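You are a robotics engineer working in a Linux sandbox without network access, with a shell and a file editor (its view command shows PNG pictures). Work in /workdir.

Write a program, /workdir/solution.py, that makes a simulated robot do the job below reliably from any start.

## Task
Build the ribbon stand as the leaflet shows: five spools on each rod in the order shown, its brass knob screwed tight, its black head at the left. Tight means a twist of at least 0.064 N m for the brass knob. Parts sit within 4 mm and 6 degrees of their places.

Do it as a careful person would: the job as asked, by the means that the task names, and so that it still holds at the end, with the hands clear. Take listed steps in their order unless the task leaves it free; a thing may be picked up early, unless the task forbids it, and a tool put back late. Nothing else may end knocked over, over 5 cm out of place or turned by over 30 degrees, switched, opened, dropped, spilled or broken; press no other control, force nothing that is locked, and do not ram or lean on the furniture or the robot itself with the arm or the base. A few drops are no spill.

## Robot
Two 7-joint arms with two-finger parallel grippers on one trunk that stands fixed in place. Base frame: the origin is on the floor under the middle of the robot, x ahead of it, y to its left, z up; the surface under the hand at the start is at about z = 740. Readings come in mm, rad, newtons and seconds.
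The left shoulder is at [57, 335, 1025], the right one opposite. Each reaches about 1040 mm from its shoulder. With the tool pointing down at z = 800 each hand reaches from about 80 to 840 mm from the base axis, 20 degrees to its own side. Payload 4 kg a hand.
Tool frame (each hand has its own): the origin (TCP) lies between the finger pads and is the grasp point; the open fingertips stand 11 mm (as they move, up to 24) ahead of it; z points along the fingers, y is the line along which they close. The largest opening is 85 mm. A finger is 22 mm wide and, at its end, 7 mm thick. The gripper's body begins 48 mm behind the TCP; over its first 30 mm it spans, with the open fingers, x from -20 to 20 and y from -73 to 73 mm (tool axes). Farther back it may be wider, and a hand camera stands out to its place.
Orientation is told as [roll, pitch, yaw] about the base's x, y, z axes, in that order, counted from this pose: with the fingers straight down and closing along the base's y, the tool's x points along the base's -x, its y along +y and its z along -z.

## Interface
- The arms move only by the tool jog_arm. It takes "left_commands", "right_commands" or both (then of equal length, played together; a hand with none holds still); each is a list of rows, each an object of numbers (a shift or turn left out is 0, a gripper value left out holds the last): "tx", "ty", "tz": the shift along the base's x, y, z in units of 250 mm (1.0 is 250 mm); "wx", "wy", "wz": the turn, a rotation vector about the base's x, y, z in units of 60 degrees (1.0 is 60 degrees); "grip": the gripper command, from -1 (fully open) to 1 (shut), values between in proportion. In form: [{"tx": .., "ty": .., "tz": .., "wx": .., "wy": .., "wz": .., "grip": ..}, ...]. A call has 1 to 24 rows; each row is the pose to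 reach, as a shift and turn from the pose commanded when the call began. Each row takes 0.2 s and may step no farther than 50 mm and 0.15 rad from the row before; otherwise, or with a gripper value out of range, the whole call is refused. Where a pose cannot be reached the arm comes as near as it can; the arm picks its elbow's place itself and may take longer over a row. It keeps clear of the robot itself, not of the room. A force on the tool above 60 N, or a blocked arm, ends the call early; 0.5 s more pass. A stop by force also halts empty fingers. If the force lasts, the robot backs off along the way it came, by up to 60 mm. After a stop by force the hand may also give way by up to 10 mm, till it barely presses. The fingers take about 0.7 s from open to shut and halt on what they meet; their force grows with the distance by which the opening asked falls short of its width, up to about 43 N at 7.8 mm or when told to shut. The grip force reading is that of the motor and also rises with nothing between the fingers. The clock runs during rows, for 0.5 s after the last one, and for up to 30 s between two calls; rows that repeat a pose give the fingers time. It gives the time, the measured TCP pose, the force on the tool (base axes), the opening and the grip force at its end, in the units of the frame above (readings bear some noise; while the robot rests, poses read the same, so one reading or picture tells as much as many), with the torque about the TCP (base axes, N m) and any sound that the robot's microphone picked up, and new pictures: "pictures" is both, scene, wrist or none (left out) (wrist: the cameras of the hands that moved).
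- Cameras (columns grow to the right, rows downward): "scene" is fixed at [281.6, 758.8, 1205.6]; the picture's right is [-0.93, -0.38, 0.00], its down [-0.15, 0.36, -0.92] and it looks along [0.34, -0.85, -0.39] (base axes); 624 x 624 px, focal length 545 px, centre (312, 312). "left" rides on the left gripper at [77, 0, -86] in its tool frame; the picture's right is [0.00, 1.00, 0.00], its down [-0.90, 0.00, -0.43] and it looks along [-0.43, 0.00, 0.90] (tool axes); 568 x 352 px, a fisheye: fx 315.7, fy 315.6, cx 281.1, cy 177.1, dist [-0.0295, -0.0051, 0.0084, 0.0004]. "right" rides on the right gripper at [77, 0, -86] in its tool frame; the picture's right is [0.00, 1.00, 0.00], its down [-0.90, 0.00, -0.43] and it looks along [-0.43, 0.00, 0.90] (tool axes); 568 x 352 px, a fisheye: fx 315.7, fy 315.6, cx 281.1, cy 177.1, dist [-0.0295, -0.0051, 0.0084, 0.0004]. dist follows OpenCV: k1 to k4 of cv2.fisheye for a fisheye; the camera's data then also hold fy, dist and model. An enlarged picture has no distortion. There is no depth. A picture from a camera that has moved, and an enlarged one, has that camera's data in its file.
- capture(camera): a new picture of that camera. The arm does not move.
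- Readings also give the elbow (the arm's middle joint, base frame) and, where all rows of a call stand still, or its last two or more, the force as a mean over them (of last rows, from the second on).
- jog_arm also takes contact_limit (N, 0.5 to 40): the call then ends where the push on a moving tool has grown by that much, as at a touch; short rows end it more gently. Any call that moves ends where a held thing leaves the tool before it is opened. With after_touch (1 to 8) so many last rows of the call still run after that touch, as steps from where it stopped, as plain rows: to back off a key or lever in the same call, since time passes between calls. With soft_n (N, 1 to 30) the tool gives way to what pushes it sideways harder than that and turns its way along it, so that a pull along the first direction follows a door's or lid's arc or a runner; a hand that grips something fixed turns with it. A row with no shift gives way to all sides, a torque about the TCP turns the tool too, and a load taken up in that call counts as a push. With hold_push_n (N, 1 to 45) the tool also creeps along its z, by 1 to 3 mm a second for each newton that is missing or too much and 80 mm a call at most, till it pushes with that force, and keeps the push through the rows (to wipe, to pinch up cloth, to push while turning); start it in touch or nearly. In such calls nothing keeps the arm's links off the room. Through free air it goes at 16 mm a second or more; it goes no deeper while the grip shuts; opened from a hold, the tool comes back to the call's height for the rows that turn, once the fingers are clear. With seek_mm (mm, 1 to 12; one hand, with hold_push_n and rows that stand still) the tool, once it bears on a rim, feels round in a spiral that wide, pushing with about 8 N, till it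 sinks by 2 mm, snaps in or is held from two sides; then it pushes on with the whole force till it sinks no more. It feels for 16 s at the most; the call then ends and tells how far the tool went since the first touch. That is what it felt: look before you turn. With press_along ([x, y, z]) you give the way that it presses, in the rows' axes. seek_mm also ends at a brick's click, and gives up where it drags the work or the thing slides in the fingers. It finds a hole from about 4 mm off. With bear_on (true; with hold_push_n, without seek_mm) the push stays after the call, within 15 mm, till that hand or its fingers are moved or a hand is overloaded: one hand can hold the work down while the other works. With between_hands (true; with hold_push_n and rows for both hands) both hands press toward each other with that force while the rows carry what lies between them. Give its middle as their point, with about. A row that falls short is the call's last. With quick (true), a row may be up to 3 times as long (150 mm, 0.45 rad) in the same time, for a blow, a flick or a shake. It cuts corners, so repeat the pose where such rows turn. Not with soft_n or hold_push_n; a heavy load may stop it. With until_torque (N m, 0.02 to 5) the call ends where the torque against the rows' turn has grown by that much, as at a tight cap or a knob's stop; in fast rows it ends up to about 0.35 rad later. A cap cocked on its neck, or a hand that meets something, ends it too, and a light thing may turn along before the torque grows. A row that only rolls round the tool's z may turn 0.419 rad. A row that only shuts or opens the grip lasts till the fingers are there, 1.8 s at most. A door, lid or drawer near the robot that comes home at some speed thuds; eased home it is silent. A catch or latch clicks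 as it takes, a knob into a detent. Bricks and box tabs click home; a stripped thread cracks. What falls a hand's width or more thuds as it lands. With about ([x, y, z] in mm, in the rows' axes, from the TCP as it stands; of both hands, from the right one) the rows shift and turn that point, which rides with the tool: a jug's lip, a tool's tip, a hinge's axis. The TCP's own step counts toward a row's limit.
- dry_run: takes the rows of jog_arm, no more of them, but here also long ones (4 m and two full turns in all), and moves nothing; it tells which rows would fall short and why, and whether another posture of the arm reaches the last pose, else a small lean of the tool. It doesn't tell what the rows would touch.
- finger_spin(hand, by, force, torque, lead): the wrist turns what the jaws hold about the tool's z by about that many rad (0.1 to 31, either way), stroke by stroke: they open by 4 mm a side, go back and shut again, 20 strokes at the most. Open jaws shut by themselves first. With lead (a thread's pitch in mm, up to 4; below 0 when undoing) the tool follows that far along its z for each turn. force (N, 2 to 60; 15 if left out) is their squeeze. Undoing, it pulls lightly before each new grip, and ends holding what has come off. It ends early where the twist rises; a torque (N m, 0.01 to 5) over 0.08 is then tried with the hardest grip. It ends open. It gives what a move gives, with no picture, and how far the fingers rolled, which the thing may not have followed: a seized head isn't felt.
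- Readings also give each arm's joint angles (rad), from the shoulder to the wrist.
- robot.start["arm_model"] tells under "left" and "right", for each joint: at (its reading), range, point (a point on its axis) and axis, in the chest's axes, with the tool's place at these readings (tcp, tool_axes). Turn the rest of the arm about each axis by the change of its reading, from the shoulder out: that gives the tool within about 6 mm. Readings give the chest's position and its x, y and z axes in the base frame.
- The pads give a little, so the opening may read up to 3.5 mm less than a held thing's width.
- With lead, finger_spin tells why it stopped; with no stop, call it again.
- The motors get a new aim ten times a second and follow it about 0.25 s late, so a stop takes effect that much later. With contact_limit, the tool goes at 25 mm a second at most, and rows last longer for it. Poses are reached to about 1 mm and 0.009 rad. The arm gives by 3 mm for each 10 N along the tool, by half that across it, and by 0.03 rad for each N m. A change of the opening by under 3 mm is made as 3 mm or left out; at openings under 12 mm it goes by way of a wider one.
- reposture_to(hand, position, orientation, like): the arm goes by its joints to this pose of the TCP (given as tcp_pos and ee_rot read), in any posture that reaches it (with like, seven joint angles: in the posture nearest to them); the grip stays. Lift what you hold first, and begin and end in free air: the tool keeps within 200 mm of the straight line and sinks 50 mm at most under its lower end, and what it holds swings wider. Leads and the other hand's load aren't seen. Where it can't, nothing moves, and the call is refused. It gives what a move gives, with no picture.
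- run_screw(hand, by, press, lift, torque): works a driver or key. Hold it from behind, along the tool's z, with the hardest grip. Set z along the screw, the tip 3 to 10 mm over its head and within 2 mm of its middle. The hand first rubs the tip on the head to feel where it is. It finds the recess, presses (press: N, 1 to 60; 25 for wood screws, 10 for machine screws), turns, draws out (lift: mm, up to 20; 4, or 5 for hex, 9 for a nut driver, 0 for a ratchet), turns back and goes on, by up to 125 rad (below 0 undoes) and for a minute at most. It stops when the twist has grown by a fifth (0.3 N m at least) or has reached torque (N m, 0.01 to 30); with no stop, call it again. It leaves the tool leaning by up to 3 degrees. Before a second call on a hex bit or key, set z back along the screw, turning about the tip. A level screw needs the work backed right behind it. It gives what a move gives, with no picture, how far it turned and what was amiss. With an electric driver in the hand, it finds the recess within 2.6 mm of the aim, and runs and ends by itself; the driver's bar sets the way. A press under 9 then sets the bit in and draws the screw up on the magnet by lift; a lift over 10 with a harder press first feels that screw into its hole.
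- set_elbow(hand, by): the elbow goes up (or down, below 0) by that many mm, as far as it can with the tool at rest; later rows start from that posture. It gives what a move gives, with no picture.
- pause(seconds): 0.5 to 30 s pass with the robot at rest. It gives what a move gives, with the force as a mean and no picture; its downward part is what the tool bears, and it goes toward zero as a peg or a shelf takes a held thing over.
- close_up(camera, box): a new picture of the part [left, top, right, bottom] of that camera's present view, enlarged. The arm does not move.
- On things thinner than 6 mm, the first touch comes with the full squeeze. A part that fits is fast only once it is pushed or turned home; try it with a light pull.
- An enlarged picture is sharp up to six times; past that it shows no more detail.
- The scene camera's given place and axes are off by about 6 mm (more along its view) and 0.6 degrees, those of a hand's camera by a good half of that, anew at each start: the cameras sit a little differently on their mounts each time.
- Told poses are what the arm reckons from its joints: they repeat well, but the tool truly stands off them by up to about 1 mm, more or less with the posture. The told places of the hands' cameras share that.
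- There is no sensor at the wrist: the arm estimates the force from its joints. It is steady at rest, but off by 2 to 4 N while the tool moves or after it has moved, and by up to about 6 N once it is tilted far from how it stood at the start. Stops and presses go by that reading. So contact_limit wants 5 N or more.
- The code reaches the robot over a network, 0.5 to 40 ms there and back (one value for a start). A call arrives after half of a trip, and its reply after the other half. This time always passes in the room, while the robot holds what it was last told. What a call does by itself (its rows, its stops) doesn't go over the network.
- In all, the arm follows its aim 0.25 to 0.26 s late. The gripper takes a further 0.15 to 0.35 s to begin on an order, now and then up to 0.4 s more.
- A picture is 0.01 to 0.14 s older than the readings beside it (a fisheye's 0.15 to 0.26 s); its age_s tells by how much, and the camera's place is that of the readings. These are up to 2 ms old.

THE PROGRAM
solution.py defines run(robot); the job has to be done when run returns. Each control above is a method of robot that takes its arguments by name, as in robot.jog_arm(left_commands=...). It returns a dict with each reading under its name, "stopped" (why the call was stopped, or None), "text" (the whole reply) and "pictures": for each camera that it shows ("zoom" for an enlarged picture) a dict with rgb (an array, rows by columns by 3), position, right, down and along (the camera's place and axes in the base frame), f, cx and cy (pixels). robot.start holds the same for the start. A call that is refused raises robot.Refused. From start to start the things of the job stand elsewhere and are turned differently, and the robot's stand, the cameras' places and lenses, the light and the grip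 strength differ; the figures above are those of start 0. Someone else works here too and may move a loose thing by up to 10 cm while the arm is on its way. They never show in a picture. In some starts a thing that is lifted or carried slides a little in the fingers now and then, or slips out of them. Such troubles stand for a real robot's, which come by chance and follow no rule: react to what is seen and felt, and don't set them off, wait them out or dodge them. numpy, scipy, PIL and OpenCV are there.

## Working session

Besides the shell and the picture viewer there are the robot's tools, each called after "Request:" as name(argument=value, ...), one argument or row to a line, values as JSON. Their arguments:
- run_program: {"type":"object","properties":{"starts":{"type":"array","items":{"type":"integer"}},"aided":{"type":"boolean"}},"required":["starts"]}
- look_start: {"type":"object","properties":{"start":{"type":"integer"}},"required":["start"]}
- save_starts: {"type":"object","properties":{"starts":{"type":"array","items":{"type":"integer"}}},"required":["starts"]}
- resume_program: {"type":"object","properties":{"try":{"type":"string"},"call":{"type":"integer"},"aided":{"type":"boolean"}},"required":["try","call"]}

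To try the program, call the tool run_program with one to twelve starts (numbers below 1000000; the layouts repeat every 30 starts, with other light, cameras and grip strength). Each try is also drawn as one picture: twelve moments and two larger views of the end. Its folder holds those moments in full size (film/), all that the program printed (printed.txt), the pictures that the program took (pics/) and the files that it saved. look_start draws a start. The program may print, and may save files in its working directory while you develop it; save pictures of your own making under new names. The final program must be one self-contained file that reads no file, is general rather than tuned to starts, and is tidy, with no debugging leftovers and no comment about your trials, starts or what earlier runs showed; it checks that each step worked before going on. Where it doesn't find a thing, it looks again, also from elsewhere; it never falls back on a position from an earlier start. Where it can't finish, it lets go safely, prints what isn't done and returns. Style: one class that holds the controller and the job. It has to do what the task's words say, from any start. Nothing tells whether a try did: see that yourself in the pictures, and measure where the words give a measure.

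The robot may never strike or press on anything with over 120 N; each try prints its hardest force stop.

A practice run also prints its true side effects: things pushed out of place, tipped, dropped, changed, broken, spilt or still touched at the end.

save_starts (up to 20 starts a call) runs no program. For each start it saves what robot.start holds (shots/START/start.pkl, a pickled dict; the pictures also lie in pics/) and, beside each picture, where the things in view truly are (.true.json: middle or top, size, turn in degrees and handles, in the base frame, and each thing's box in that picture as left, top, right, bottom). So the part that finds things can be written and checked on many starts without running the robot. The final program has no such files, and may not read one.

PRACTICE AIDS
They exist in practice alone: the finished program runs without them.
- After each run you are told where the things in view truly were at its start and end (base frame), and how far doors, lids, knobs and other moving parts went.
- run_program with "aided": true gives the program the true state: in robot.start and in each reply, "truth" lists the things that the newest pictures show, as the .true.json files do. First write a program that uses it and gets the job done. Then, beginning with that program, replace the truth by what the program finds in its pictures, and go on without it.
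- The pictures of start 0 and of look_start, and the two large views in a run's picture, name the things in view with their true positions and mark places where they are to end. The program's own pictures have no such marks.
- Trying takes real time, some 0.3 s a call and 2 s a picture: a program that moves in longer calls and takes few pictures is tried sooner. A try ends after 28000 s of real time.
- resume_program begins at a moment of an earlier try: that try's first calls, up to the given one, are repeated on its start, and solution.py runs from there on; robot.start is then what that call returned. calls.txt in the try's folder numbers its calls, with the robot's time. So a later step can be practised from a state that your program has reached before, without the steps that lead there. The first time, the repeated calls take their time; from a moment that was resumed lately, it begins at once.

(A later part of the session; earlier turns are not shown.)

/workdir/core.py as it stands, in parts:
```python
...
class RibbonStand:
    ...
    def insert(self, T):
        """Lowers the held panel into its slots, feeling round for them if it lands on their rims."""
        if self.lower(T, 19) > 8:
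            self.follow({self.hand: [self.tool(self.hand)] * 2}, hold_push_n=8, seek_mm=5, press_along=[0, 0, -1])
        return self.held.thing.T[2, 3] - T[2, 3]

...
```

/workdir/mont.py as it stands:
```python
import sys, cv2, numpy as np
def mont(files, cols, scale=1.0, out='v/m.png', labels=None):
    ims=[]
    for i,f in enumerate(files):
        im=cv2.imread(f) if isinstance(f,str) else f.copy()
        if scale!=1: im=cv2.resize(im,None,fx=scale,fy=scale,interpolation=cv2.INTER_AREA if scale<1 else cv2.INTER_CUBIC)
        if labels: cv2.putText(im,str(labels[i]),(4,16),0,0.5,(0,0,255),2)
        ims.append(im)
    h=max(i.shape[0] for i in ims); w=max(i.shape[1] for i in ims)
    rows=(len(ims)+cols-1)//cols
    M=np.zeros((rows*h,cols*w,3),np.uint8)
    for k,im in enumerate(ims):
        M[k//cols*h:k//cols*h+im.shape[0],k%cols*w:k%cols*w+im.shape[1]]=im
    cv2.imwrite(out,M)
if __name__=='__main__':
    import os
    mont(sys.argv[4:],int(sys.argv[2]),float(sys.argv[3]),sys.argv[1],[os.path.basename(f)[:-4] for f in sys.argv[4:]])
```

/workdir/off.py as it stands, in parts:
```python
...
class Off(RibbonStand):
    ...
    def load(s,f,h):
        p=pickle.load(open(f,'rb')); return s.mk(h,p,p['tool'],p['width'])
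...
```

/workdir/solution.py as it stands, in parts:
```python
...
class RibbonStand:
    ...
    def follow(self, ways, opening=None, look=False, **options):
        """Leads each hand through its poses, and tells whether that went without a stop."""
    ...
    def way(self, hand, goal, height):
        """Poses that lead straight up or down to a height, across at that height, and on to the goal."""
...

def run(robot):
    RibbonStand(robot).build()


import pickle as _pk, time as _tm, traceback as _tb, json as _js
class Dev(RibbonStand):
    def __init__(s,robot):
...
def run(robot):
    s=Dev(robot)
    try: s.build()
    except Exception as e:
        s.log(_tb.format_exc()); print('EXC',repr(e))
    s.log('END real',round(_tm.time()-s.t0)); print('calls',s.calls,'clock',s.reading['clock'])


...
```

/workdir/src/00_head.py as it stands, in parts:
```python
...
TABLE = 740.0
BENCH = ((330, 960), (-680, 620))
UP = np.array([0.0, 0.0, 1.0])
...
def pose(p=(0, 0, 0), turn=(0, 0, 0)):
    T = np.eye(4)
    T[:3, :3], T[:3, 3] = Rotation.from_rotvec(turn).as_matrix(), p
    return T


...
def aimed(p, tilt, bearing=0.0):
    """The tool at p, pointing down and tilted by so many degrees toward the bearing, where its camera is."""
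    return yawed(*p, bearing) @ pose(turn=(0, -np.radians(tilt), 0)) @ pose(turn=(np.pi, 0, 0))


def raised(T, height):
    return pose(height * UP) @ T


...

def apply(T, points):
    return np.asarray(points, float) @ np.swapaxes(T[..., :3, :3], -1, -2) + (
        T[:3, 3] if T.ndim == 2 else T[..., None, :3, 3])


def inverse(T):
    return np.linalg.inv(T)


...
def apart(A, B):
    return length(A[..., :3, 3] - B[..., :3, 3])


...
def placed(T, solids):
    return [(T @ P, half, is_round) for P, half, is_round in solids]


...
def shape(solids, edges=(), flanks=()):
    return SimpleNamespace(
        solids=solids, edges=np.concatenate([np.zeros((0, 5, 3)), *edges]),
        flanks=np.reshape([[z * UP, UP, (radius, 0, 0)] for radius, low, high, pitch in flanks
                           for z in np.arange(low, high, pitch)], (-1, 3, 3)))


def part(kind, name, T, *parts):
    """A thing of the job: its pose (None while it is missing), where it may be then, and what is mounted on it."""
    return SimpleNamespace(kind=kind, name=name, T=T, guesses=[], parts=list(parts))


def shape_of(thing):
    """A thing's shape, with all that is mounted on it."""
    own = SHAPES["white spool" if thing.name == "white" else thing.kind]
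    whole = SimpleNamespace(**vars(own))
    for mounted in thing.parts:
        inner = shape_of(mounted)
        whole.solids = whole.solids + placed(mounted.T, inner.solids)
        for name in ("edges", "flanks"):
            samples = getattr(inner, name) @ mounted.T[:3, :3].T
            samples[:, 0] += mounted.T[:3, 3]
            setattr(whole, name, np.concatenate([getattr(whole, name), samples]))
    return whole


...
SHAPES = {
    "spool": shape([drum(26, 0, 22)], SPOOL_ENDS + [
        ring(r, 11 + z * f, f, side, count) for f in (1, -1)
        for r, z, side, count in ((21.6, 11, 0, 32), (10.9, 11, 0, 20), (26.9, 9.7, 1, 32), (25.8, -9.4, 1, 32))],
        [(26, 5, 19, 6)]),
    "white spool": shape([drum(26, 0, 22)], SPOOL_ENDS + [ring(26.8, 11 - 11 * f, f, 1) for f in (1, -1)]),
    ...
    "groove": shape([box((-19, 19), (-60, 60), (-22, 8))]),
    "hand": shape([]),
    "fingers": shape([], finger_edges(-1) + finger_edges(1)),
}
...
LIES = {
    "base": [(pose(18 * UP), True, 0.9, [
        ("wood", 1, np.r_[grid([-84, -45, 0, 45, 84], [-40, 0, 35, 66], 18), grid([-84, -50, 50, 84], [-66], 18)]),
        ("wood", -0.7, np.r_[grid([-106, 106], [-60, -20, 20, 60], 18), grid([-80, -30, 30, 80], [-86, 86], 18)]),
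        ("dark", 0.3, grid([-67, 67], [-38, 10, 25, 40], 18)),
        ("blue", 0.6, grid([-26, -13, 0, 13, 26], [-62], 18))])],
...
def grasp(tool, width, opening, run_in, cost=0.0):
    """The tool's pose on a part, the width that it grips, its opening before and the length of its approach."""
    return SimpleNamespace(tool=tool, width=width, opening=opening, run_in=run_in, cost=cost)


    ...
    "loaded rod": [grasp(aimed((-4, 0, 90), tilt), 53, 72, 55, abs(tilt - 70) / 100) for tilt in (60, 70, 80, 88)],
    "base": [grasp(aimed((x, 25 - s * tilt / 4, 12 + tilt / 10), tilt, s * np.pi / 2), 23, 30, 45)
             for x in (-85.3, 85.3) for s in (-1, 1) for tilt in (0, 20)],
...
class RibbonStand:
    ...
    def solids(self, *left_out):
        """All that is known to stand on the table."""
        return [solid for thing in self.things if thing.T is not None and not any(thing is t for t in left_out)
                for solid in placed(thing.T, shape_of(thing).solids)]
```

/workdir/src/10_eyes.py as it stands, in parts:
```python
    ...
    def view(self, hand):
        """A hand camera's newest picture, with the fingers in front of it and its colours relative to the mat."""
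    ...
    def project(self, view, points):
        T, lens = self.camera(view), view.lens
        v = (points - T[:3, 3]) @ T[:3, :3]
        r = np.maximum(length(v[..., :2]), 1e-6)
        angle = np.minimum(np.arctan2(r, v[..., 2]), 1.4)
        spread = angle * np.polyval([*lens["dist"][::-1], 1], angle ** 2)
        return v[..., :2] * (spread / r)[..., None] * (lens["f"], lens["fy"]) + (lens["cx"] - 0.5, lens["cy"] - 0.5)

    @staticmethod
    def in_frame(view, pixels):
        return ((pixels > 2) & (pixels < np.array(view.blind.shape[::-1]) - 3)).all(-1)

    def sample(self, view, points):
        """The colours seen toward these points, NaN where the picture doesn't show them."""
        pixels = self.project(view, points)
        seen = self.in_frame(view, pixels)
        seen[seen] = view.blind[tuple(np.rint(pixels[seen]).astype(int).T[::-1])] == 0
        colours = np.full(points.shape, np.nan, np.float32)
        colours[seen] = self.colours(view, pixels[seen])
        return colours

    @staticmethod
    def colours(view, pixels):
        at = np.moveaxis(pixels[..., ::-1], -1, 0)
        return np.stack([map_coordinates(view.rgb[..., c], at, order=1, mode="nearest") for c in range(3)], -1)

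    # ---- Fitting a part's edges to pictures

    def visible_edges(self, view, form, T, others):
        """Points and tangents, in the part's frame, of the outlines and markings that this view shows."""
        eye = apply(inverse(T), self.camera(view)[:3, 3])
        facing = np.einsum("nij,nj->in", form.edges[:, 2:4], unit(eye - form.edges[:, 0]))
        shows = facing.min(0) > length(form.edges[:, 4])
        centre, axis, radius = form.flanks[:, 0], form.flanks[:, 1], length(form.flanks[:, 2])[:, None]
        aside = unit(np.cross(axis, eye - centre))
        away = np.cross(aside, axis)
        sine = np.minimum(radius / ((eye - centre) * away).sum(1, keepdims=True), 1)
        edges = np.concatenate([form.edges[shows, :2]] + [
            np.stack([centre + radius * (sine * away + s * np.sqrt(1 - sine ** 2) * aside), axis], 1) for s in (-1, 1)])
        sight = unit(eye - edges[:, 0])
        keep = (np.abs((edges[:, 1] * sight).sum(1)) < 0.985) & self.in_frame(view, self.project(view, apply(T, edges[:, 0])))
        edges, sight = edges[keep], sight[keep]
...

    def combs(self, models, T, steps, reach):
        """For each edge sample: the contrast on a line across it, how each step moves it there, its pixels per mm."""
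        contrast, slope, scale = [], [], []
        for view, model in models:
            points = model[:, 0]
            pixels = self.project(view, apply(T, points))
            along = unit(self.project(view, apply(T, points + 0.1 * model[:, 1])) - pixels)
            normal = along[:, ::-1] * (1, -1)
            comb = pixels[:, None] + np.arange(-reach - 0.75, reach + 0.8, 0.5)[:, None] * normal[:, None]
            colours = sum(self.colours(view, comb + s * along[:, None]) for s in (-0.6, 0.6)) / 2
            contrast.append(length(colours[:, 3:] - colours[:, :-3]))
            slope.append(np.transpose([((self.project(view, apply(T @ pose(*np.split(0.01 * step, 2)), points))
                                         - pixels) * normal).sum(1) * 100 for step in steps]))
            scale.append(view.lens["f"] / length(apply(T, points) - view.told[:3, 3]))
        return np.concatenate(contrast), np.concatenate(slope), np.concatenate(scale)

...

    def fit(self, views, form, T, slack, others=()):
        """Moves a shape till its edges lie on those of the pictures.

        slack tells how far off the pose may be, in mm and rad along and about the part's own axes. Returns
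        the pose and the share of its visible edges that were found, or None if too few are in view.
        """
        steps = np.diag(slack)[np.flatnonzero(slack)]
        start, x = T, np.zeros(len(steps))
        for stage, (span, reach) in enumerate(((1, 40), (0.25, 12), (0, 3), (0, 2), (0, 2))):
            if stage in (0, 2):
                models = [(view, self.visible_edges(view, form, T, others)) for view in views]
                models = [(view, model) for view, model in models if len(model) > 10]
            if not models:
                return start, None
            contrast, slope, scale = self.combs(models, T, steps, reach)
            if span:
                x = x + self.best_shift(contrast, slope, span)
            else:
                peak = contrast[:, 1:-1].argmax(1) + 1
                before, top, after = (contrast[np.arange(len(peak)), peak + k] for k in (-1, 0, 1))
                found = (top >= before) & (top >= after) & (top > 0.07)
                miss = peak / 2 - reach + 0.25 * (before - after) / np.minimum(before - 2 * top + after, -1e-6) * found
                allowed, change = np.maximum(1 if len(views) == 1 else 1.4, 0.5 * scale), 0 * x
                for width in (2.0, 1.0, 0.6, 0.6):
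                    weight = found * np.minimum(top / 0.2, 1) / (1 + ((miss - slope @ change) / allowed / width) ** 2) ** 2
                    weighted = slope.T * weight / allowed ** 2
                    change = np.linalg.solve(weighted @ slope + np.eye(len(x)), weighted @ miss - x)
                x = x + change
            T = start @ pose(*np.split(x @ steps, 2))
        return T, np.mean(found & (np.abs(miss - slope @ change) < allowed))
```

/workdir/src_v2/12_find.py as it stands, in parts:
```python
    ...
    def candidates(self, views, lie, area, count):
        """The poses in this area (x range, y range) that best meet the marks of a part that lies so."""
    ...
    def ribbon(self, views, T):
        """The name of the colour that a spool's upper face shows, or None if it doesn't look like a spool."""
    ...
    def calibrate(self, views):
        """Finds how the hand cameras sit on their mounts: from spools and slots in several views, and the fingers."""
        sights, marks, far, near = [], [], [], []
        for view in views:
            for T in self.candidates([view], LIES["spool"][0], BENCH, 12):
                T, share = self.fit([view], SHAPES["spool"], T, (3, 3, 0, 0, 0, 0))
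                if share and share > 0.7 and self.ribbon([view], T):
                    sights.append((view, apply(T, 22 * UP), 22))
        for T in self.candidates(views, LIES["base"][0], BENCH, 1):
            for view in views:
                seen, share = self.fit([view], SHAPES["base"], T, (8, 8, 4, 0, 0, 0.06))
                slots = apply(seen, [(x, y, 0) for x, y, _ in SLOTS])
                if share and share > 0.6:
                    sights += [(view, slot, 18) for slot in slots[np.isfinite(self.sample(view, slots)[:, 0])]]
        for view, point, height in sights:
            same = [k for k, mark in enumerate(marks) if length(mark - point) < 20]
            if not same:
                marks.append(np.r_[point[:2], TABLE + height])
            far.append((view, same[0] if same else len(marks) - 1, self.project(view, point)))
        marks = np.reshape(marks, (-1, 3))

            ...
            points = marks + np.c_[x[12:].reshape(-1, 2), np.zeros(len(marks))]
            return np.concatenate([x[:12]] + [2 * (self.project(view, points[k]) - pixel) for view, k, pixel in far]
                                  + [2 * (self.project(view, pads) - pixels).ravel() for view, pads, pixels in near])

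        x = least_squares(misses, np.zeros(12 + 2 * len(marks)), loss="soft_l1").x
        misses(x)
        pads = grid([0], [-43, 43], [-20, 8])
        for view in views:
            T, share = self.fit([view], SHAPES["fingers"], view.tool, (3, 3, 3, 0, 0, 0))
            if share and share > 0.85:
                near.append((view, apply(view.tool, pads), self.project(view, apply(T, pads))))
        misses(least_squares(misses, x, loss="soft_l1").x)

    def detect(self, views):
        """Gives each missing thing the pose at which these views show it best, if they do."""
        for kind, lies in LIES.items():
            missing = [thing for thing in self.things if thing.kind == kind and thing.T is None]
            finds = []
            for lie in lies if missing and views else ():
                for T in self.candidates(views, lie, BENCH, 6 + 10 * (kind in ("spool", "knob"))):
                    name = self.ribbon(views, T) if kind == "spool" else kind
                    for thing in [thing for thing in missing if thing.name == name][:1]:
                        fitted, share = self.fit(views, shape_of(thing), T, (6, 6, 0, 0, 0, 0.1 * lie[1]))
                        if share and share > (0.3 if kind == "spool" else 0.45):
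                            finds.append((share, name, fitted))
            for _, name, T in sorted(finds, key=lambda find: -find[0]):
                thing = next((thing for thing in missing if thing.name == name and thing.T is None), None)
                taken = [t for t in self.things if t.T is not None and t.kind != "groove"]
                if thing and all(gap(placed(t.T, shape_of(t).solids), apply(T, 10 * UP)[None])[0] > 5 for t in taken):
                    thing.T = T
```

```bash
cd /workdir && python3 - <<'EOF'
import re
# ---------- head
s=open('src/00_head.py').read()
s=s.replace('BENCH = ((330, 960), (-680, 620))','BENCH = ((330, 930), (-680, 620))')
s=s.replace('''    """A thing of the job: its pose (None while it is missing), where it may be then, and what is mounted on it."""
    return SimpleNamespace(kind=kind, name=name, T=T, guesses=[], parts=list(parts))


def shape_of(thing):
    """A thing's shape, with all that is mounted on it."""
    own = SHAPES["white spool" if thing.name == "white" else thing.kind]
    whole = SimpleNamespace(**vars(own))
    for mounted in thing.parts:
        inner = shape_of(mounted)
        whole.solids = whole.solids + placed(mounted.T, inner.solids)
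        for name in ("edges", "flanks"):
''','''    """A thing of the job: its pose (None while it is missing), where it may be then, and what is mounted on it."""
    return SimpleNamespace(kind=kind, name=name, T=T, guesses=[], parts=list(parts))


def capped(thing):
    return any(mounted.kind == "knob" for mounted in thing.parts)


def shape_of(thing):
    """A thing's shape, with all that is mounted on it. Under a knob the spools have play, so their edges don't count."""
    own = SHAPES["white spool" if thing.name == "white" else thing.kind]
    whole = SimpleNamespace(**vars(own))
    for mounted in thing.parts:
        inner = shape_of(mounted)
        whole.solids = whole.solids + placed(mounted.T, inner.solids)
        for name in () if mounted.kind == "spool" and capped(thing) else ("edges", "flanks"):
''')
s=s.replace('''    "hand": shape([]),\n''','')
s=s.replace('''grasp(aimed((x, 25 - s * tilt / 4, 12 + tilt / 10), tilt, s * np.pi / 2), 23, 30, 45)''','''grasp(aimed((x, 25 - s * tilt / 4, 19 + tilt / 10), tilt, s * np.pi / 2), 23, 30, 40)''')
s=s.replace('''def apply(T, points):''','''def shifted(T, frame, step):
    """T after a shift and turn, given as six numbers in the axes of a frame."""
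    return frame @ pose(step[:3], step[3:]) @ inverse(frame) @ T


def apply(T, points):''')
open('src/00_head.py','w').write(s)

# ---------- eyes
s=open('src/10_eyes.py').read()
s=s.replace("def combs(self, models, T, steps, reach):","def combs(self, models, T, frame, steps, reach):")
s=s.replace('''            slope.append(np.transpose([((self.project(view, apply(T @ pose(*np.split(0.01 * step, 2)), points))
                                         - pixels) * normal).sum(1) * 100 for step in steps]))''','''            moved = self.project(view, apply(np.array([shifted(T, frame, 0.01 * step) for step in steps]), points))
            slope.append(100 * ((moved - pixels) * normal).sum(2).T)''')
s=s.replace("def fit(self, views, form, T, slack, others=()):","def fit(self, views, form, T, slack, others=(), frame=None):")
s=s.replace('''        slack tells how far off the pose may be, in mm and rad along and about the part's own axes. Returns
        the pose and the share of its visible edges that were found, or None if too few are in view.
        """
''','''        slack tells how far off the pose may be, in mm and rad along and about the axes of the frame, which are
        level if none is given. Returns the pose and the share of its visible edges that were found, which is NaN
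        if too few are in view.
        """
        if frame is None:
            frame = pose(apply(T, np.mean(form.edges[:, 0], axis=0)))
''')
s=s.replace("return start, None","return start, np.nan")
s=s.replace("self.combs(models, T, steps, reach)","self.combs(models, T, frame, steps, reach)")
s=s.replace("T = start @ pose(*np.split(x @ steps, 2))","T = shifted(start, frame, x @ steps)")
s+='''
    def locate(self, views, thing, T, reach=7):
        """Fits a thing that rests near this pose. Its height is known, so a fitted one only takes up camera errors."""
        turns = thing.kind in ("base", "panel") or abs(T[2, 2]) < 0.9
        fitted, share = self.fit(views, shape_of(thing), T, (reach, reach, 1, 0, 0, 0.009 * reach * turns),
                                 self.solids(thing))
        return raised(fitted, T[2, 3] - fitted[2, 3]), share


    @staticmethod
    def best(fits):
        return max(fits, key=lambda fit: np.nan_to_num(fit[1]))
'''.replace('\n\n\n','\n\n')
open('src/10_eyes.py','w').write(s)

s=open('src/12_find.py').read()
s=s.replace("if share and share > 0.7 and","if share > 0.7 and").replace("if share and share > 0.6:","if share > 0.6:").replace("if share and share > 0.85:","if share > 0.85:")
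s=s.replace("(3, 3, 3, 0, 0, 0))","(3, 3, 3, 0, 0, 0), frame=view.tool)")
a=s.index("    def detect(")
s=s[:a]+'''    @staticmethod
    def lies(thing):
        """How a thing may lie. A rod that stands with parts on it is known by the topmost of them."""
        if thing.kind == "rod" and thing.parts:
            top = thing.parts[-1]
            _, _, least, marks = LIES[top.kind][0]
            return [(pose(), False, 0.7 * least, [(name, weight, apply(top.T, at)) for name, weight, at in marks])]
        return [(rest, has_yaw, least * (0.5 if thing.parts else 1), marks) for rest, has_yaw, least, marks in LIES[thing.kind]]

    def missing(self):
        return [thing for thing in self.things if thing.T is None]

    def lose(self, thing, *guesses):
        thing.guesses, thing.T = [*guesses, thing.T], None

    def detect(self, views):
        """Gives each missing thing the pose at which these views show it best, if they do."""
        finds, spots = [], {}
        for thing in self.missing() if views else ():
            key = thing.kind, len(thing.parts)
            if key not in spots:
                count = 6 + 10 * (thing.kind in ("spool", "knob"))
                spots[key] = [T for lie in self.lies(thing) for T in self.candidates(views, lie, BENCH, count)]
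            for T in thing.guesses[:-1] + spots[key]:
                if thing.kind != "spool" or self.ribbon(views, T) == thing.name:
                    T, share = self.fit(views, shape_of(thing), T, (6, 6, 0, 0, 0, 0.1 * (thing.kind in ("base", "panel"))))
                    if share > (0.35 if thing.kind == "spool" else 0.5):
                        finds.append((share, thing, T))
        for _, thing, T in sorted(finds, key=lambda find: -find[0]):
            taken = [t for t in self.things if t.T is not None and t.kind != "groove"]
            if thing.T is None and all(apart(t.T, T) > 20 for t in taken):
                thing.T = T
'''
open('src/12_find.py','w').write(s)
EOF
cat t1.py
```

```text
from off import *
import sys
for n in [0,1,2,3,4,5,6,8,9,10,13,14]:
    o,V=survey(n); t0=time.time(); o.calibrate(V); t1=time.time(); o.detect(V,o.things)
    tru=[(t['name'],)+truthT(t) for t in layout(n)]; out=[]
    for t in o.things:
        if t.T is None: out.append('!!'+t.name); continue
        d=min([(apart(t.T,U),nm,kk,U) for nm,kk,U in tru if kk==t.kind and (kk!='spool' or nm.split()[0]==t.name)]+[(999,)],key=lambda e:e[0])
        out.append('%s%.1f(%.2f)'%(t.name[:2],d[0],o.fit(V,shape_of(t),t.T,(1,1,0,0,0,0))[1]))
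    print(n,round(t1-t0,1),round(time.time()-t1,1),' '.join(out))
```

```bash
cd /workdir && ls start0/pics shots/0/pics; python3 -c "
import json
d=json.load(open('shots/0/pics/000_scene.true.json'))
print({k:(v if k!='things' else len(v)) for k,v in d.items()}); print(d['things'][0]); print(d['things'][3]); print(d['things'][4]); print(d['things'][-1])
"; cat start0/pics/000_scene.json | head -c 600; python3 - <<'EOF'
import pickle,numpy as np,sys
sys.path.insert(0,'/workdir')
d=pickle.load(open('/workdir/runs/020_start10/v043.pkl','rb'))
for t in d['truth']: print(t['name'],t['centre'],t['yaw'],t.get('tilt'))
EOF
```

```text
shots/0/pics:
000_left.json
000_left.png
000_left.true.json
000_right.json
000_right.png
000_right.true.json
000_scene.json
000_scene.png
000_scene.true.json

start0/pics:
000_left.json
000_left.png
000_right.json
000_right.png
000_scene.json
000_scene.png
{'time_s': 0.0, 'things': 16}
{'name': 'stand base', 'centre': [716.0, -28.0, 749.0], 'size': [190.0, 150.0, 18.0], 'yaw': -80.0, 'tilt': 0, 'foot_top_z': [740.0, 758.0], 'box': [223, 325, 301, 387]}
{'name': 'spool rod', 'centre': [535.0, 53.0, 816.0], 'size': [38.0, 38.0, 152.0], 'yaw': -79.0, 'tilt': 0, 'foot_top_z': [740.0, 892.0], 'box': [316, 311, 338, 405]}
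{'name': 'red ribbon spool', 'centre': [717.0, -296.0, 751.0], 'size': [54.0, 54.0, 22.0], 'yaw': 94.0, 'tilt': 0, 'foot_top_z': [740.0, 762.0], 'box': [294, 293, 318, 310]}
{'name': 'brass knob', 'centre': [577.0, 198.0, 754.0], 'size': [28.0, 28.0, 28.0], 'yaw': 92.0, 'tilt': 0, 'foot_top_z': [740.0, 768.0], 'box': [253, 421, 274, 449]}
{"position": [281.6, 758.8, 1205.6], "right": [-0.927, -0.375, 0.0], "down": [-0.1472, 0.3638, -0.9198], "along": [0.3449, -0.8527, -0.3924], "f": 545.4, "cx": 312.0, "cy": 312.0, "age_s": 0.025}stand base [496.0, -118.0, 749.0] -7.0 0
side panel [563.0, -126.0, 810.0] -7.0 0
side panel [430.0, -109.0, 810.0] -7.0 0
spool rod [481.0, -156.0, 808.0] -98.0 90
red ribbon spool [445.0, -151.0, 807.0] 83.0 90
orange ribbon spool [467.0, -154.0, 807.0] -98.0 90
yellow ribbon spool [493.0, -158.0, 806.0] 83.0 90
green ribbon spool [515.0, -160.0, 806.0] 83.0 90
teal ribbon spool [537.0, -164.0, 806.0] -98.0 90
spool rod [404.0, 90.0, 816.0] -161.0 0
black ribbon spool [576.0, -415.0, 751.0] -89.0 0
blue ribbon spool [431.0, -255.0, 751.0] 84.0 0
purple ribbon spool [696.0, 146.0, 751.0] 89.0 0
pink ribbon spool [536.0, -532.0, 751.0] -57.0 0
white ribbon spool [744.0, -494.0, 751.0] -91.0 0
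brass knob [460.0, 298.0, 754.0] 111.0 0
```

View /workdir/start0/pics/000_scene.png

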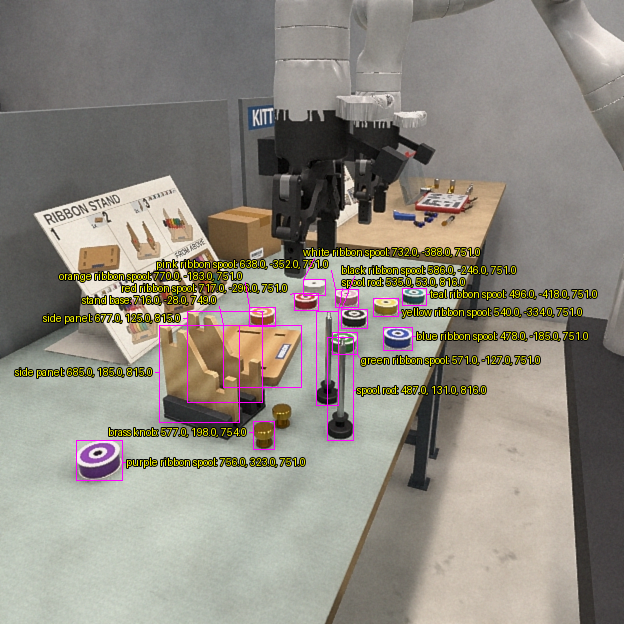

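```bash
cd /workdir && ls v pics | head -80; ls runs | head -20; grep -ln "close_up" e*.py runs/00*/solution.py | head; ls runs/002*/pics 2>/dev/null | head -40
```

```text
pics:

v:
a.png
cal.pkl
m.png
002_start1
003_start3
004_start3
005_start3
006_start3
007_start7
008_start7
009_start7
010_start7
011_start7
012_start7
013_start7
014_start7
015_start7
016_start7
017_start0
017_start1
017_start10
017_start13
017_start14
runs/003_start3/solution.py
runs/004_start3/solution.py
runs/005_start3/solution.py
runs/006_start3/solution.py
runs/007_start7/solution.py
runs/008_start7/solution.py
runs/009_start7/solution.py
000_left.json
000_left.png
000_right.json
000_right.png
000_scene.json
000_scene.png
```

```bash
cd /workdir && for r in 003_start3 004_start3 005_start3; do echo $r; ls runs/$r/pics | grep png | tr '\n' ' '; done; python3 mont.py v/m.png 5 0.4 runs/003_start3/pics/*zoom*.png
```

```text
003_start3
000_left.png 000_right.png 000_scene.png 001_zoom.png 002_zoom.png 003_zoom.png 004_zoom.png 005_zoom.png 006_zoom.png 004_start3
000_left.png 000_right.png 000_scene.png 005_start3
000_left.png 000_right.png 000_scene.png 001_zoom.png 003_zoom.png 007_right.png 008_zoom.png 009_zoom.png 014_left.png 015_zoom.png 016_scene.png 
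```

View /workdir/v/m.png

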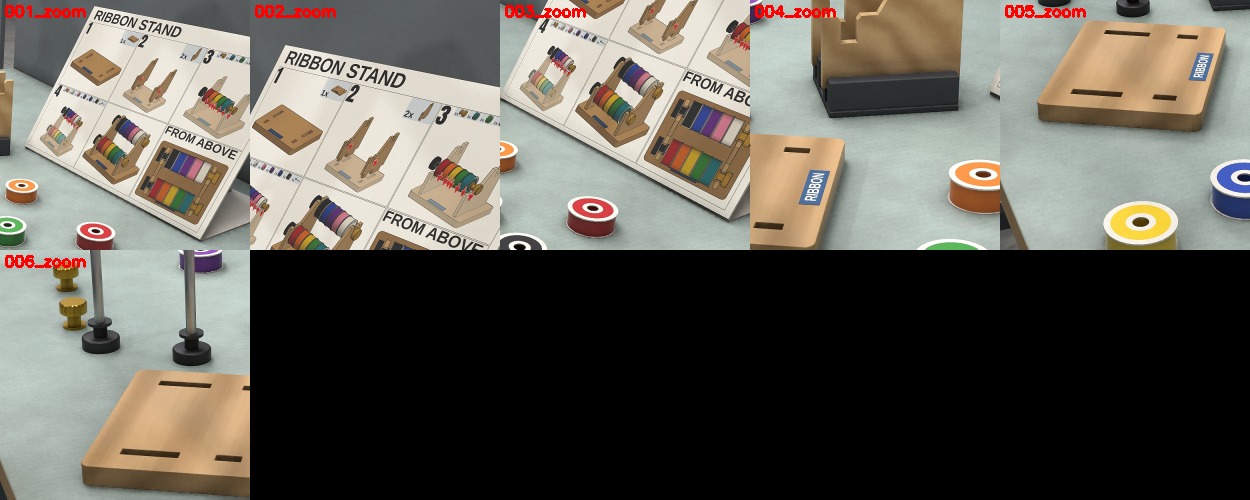

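```bash
cd /workdir && python3 mont.py v/m.png 4 0.5 runs/005_start3/pics/0{01,03,07,08,09,14,15}*.png
```

```text
(no output)
```

View /workdir/v/m.png

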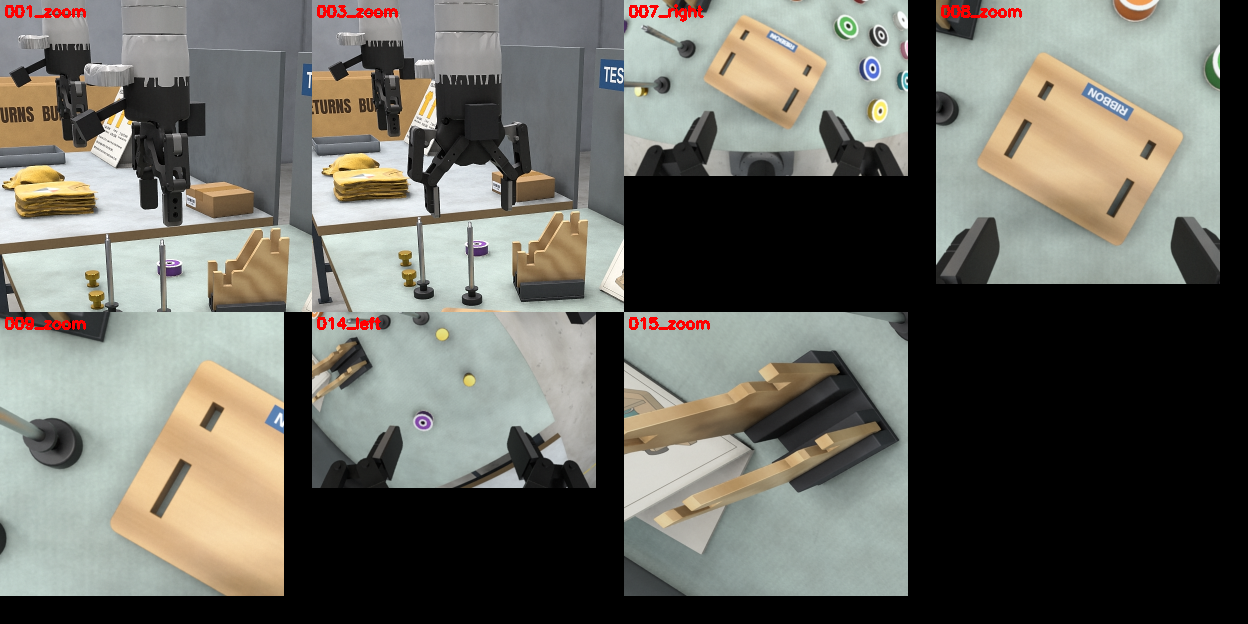

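```bash
cd /workdir && cp runs/022_start0/solution.py /tmp/old.py && python3 - <<'EOF'
s=open('/tmp/old.py').read()
i=s.rindex('def run(robot):')
s=s[:i]+'''def run(robot):
    s=Dev(robot); s.hand='right'
    for y in (-200,-110):
        s.follow({'right':s.way('right',aimed((720,y,880),72),1000 if y==-200 else 880)},85,look=True)
        robot.close_up(camera='right',box=[150,0,420,270])
'''
open('solution.py','w').write(s)
EOF
```

```text
(no output)
```

Request:
run_program(
  starts=[10],
  aided=true,
)

```text
start 10: the program ran to its end; ended at 10 s after 5 calls; force stops 0; side effects: none; picture: runs/023_start10/film.png
truly, at the start (base frame, mm): stand base middle [496.0, -118.0, 749.0], turned -7.0 degrees; side panel middle [748.0, -28.0, 815.0], turned -101.0 degrees; side panel middle [736.0, -87.0, 815.0], turned -101.0 degrees; spool rod middle [563.0, 47.0, 816.0], turned -165.0 degrees; red ribbon spool middle [670.0, -420.0, 751.0], turned -90.0 degrees; orange ribbon spool middle [696.0, -283.0, 751.0], turned 73.0 degrees; yellow ribbon spool middle [491.0, -386.0, 751.0], turned 123.0 degrees; green ribbon spool middle [590.0, -273.0, 751.0], turned -113.0 degrees; teal ribbon spool middle [423.0, -521.0, 751.0], turned 159.0 degrees; spool rod middle [404.0, 90.0, 816.0], turned -161.0 degrees; black ribbon spool middle [576.0, -415.0, 751.0], turned -89.0 degrees; blue ribbon spool middle [431.0, -255.0, 751.0], turned 84.0 degrees; purple ribbon spool middle [696.0, 146.0, 751.0], turned 89.0 degrees; pink ribbon spool middle [536.0, -532.0, 751.0], turned -57.0 degrees; white ribbon spool middle [744.0, -494.0, 751.0], turned -91.0 degrees; brass knob middle [460.0, 298.0, 754.0], turned 111.0 degrees
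truly, at the end (base frame, mm): stand base middle [496.0, -118.0, 749.0], turned -7.0 degrees; side panel middle [748.0, -28.0, 815.0], turned -101.0 degrees; side panel middle [736.0, -87.0, 815.0], turned -101.0 degrees; spool rod middle [563.0, 47.0, 816.0], turned -165.0 degrees; red ribbon spool middle [670.0, -420.0, 751.0], turned -90.0 degrees; orange ribbon spool middle [696.0, -283.0, 751.0], turned 73.0 degrees; yellow ribbon spool middle [491.0, -386.0, 751.0], turned 123.0 degrees; green ribbon spool middle [590.0, -273.0, 751.0], turned -113.0 degrees; teal ribbon spool middle [423.0, -521.0, 751.0], turned 159.0 degrees; spool rod middle [404.0, 90.0, 816.0], turned -161.0 degrees; black ribbon spool middle [576.0, -415.0, 751.0], turned -89.0 degrees; blue ribbon spool middle [431.0, -255.0, 751.0], turned 84.0 degrees; purple ribbon spool middle [696.0, 146.0, 751.0], turned 89.0 degrees; pink ribbon spool middle [536.0, -532.0, 751.0], turned -57.0 degrees; white ribbon spool middle [744.0, -494.0, 751.0], turned -91.0 degrees; brass knob middle [460.0, 298.0, 754.0], turned 111.0 degrees
```

```bash
cd /workdir && ls runs/023*/pics | grep png; python3 mont.py v/m.png 2 1 runs/023*/pics/00[1-9]*.png
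```

```text
000_left.png
000_right.png
000_scene.png
003_right.png
004_zoom.png
005_right.png
006_zoom.png
```

View /workdir/v/m.png

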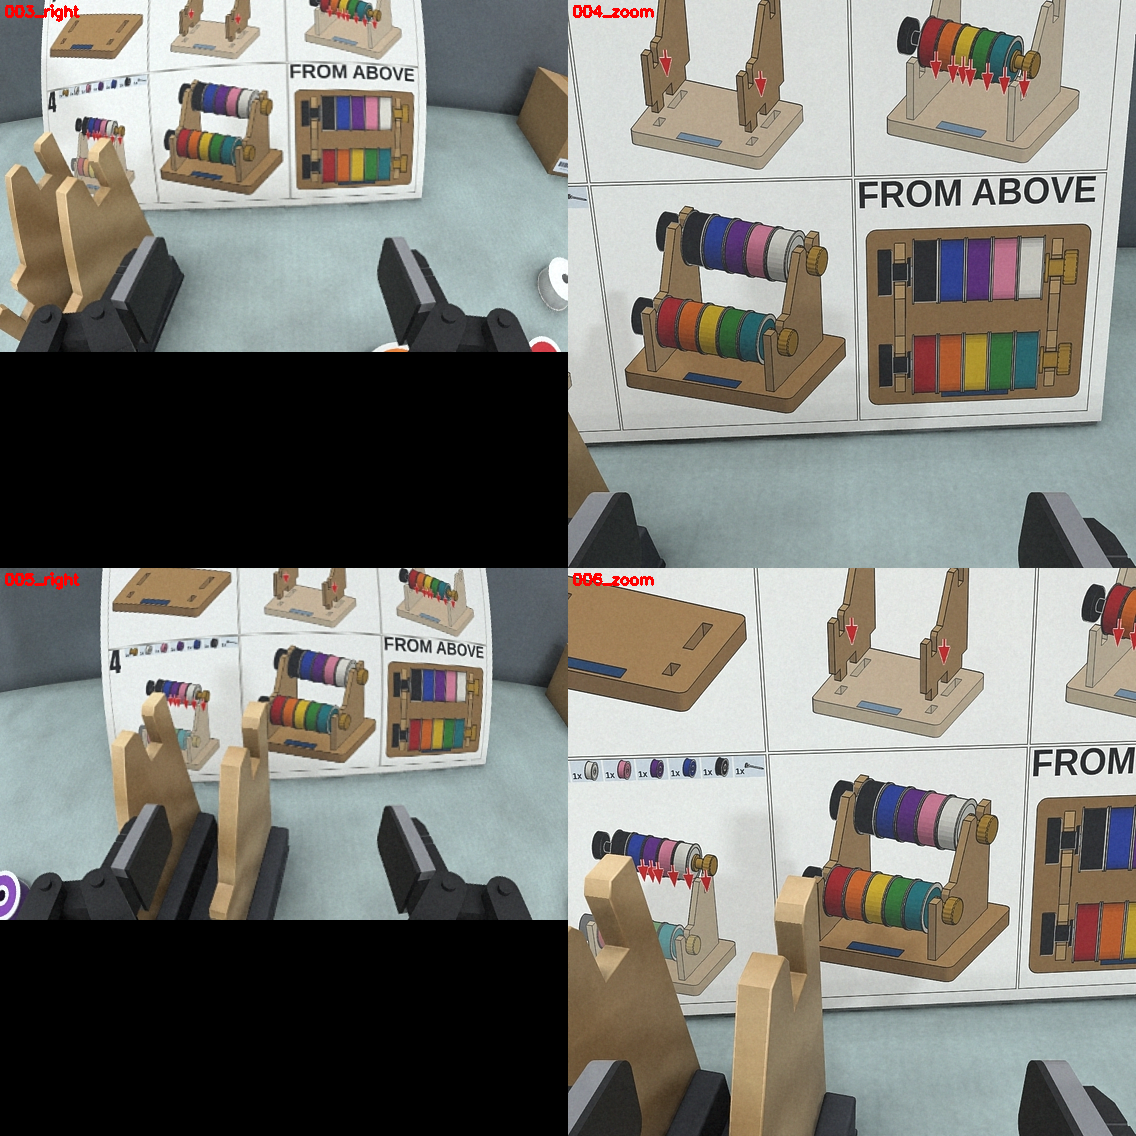

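```bash
cd /workdir && python3 - <<'EOF'
import cv2,numpy as np
im=cv2.imread('runs/023_start10/pics/004_zoom.png')
# rectify using base corners (approx. intersections of straight sides)
c=im[215:415,290:535]
cv2.imwrite('v/a.png',cv2.resize(c,None,fx=5,fy=5,interpolation=cv2.INTER_CUBIC))
EOF
```

```text
(no output)
```

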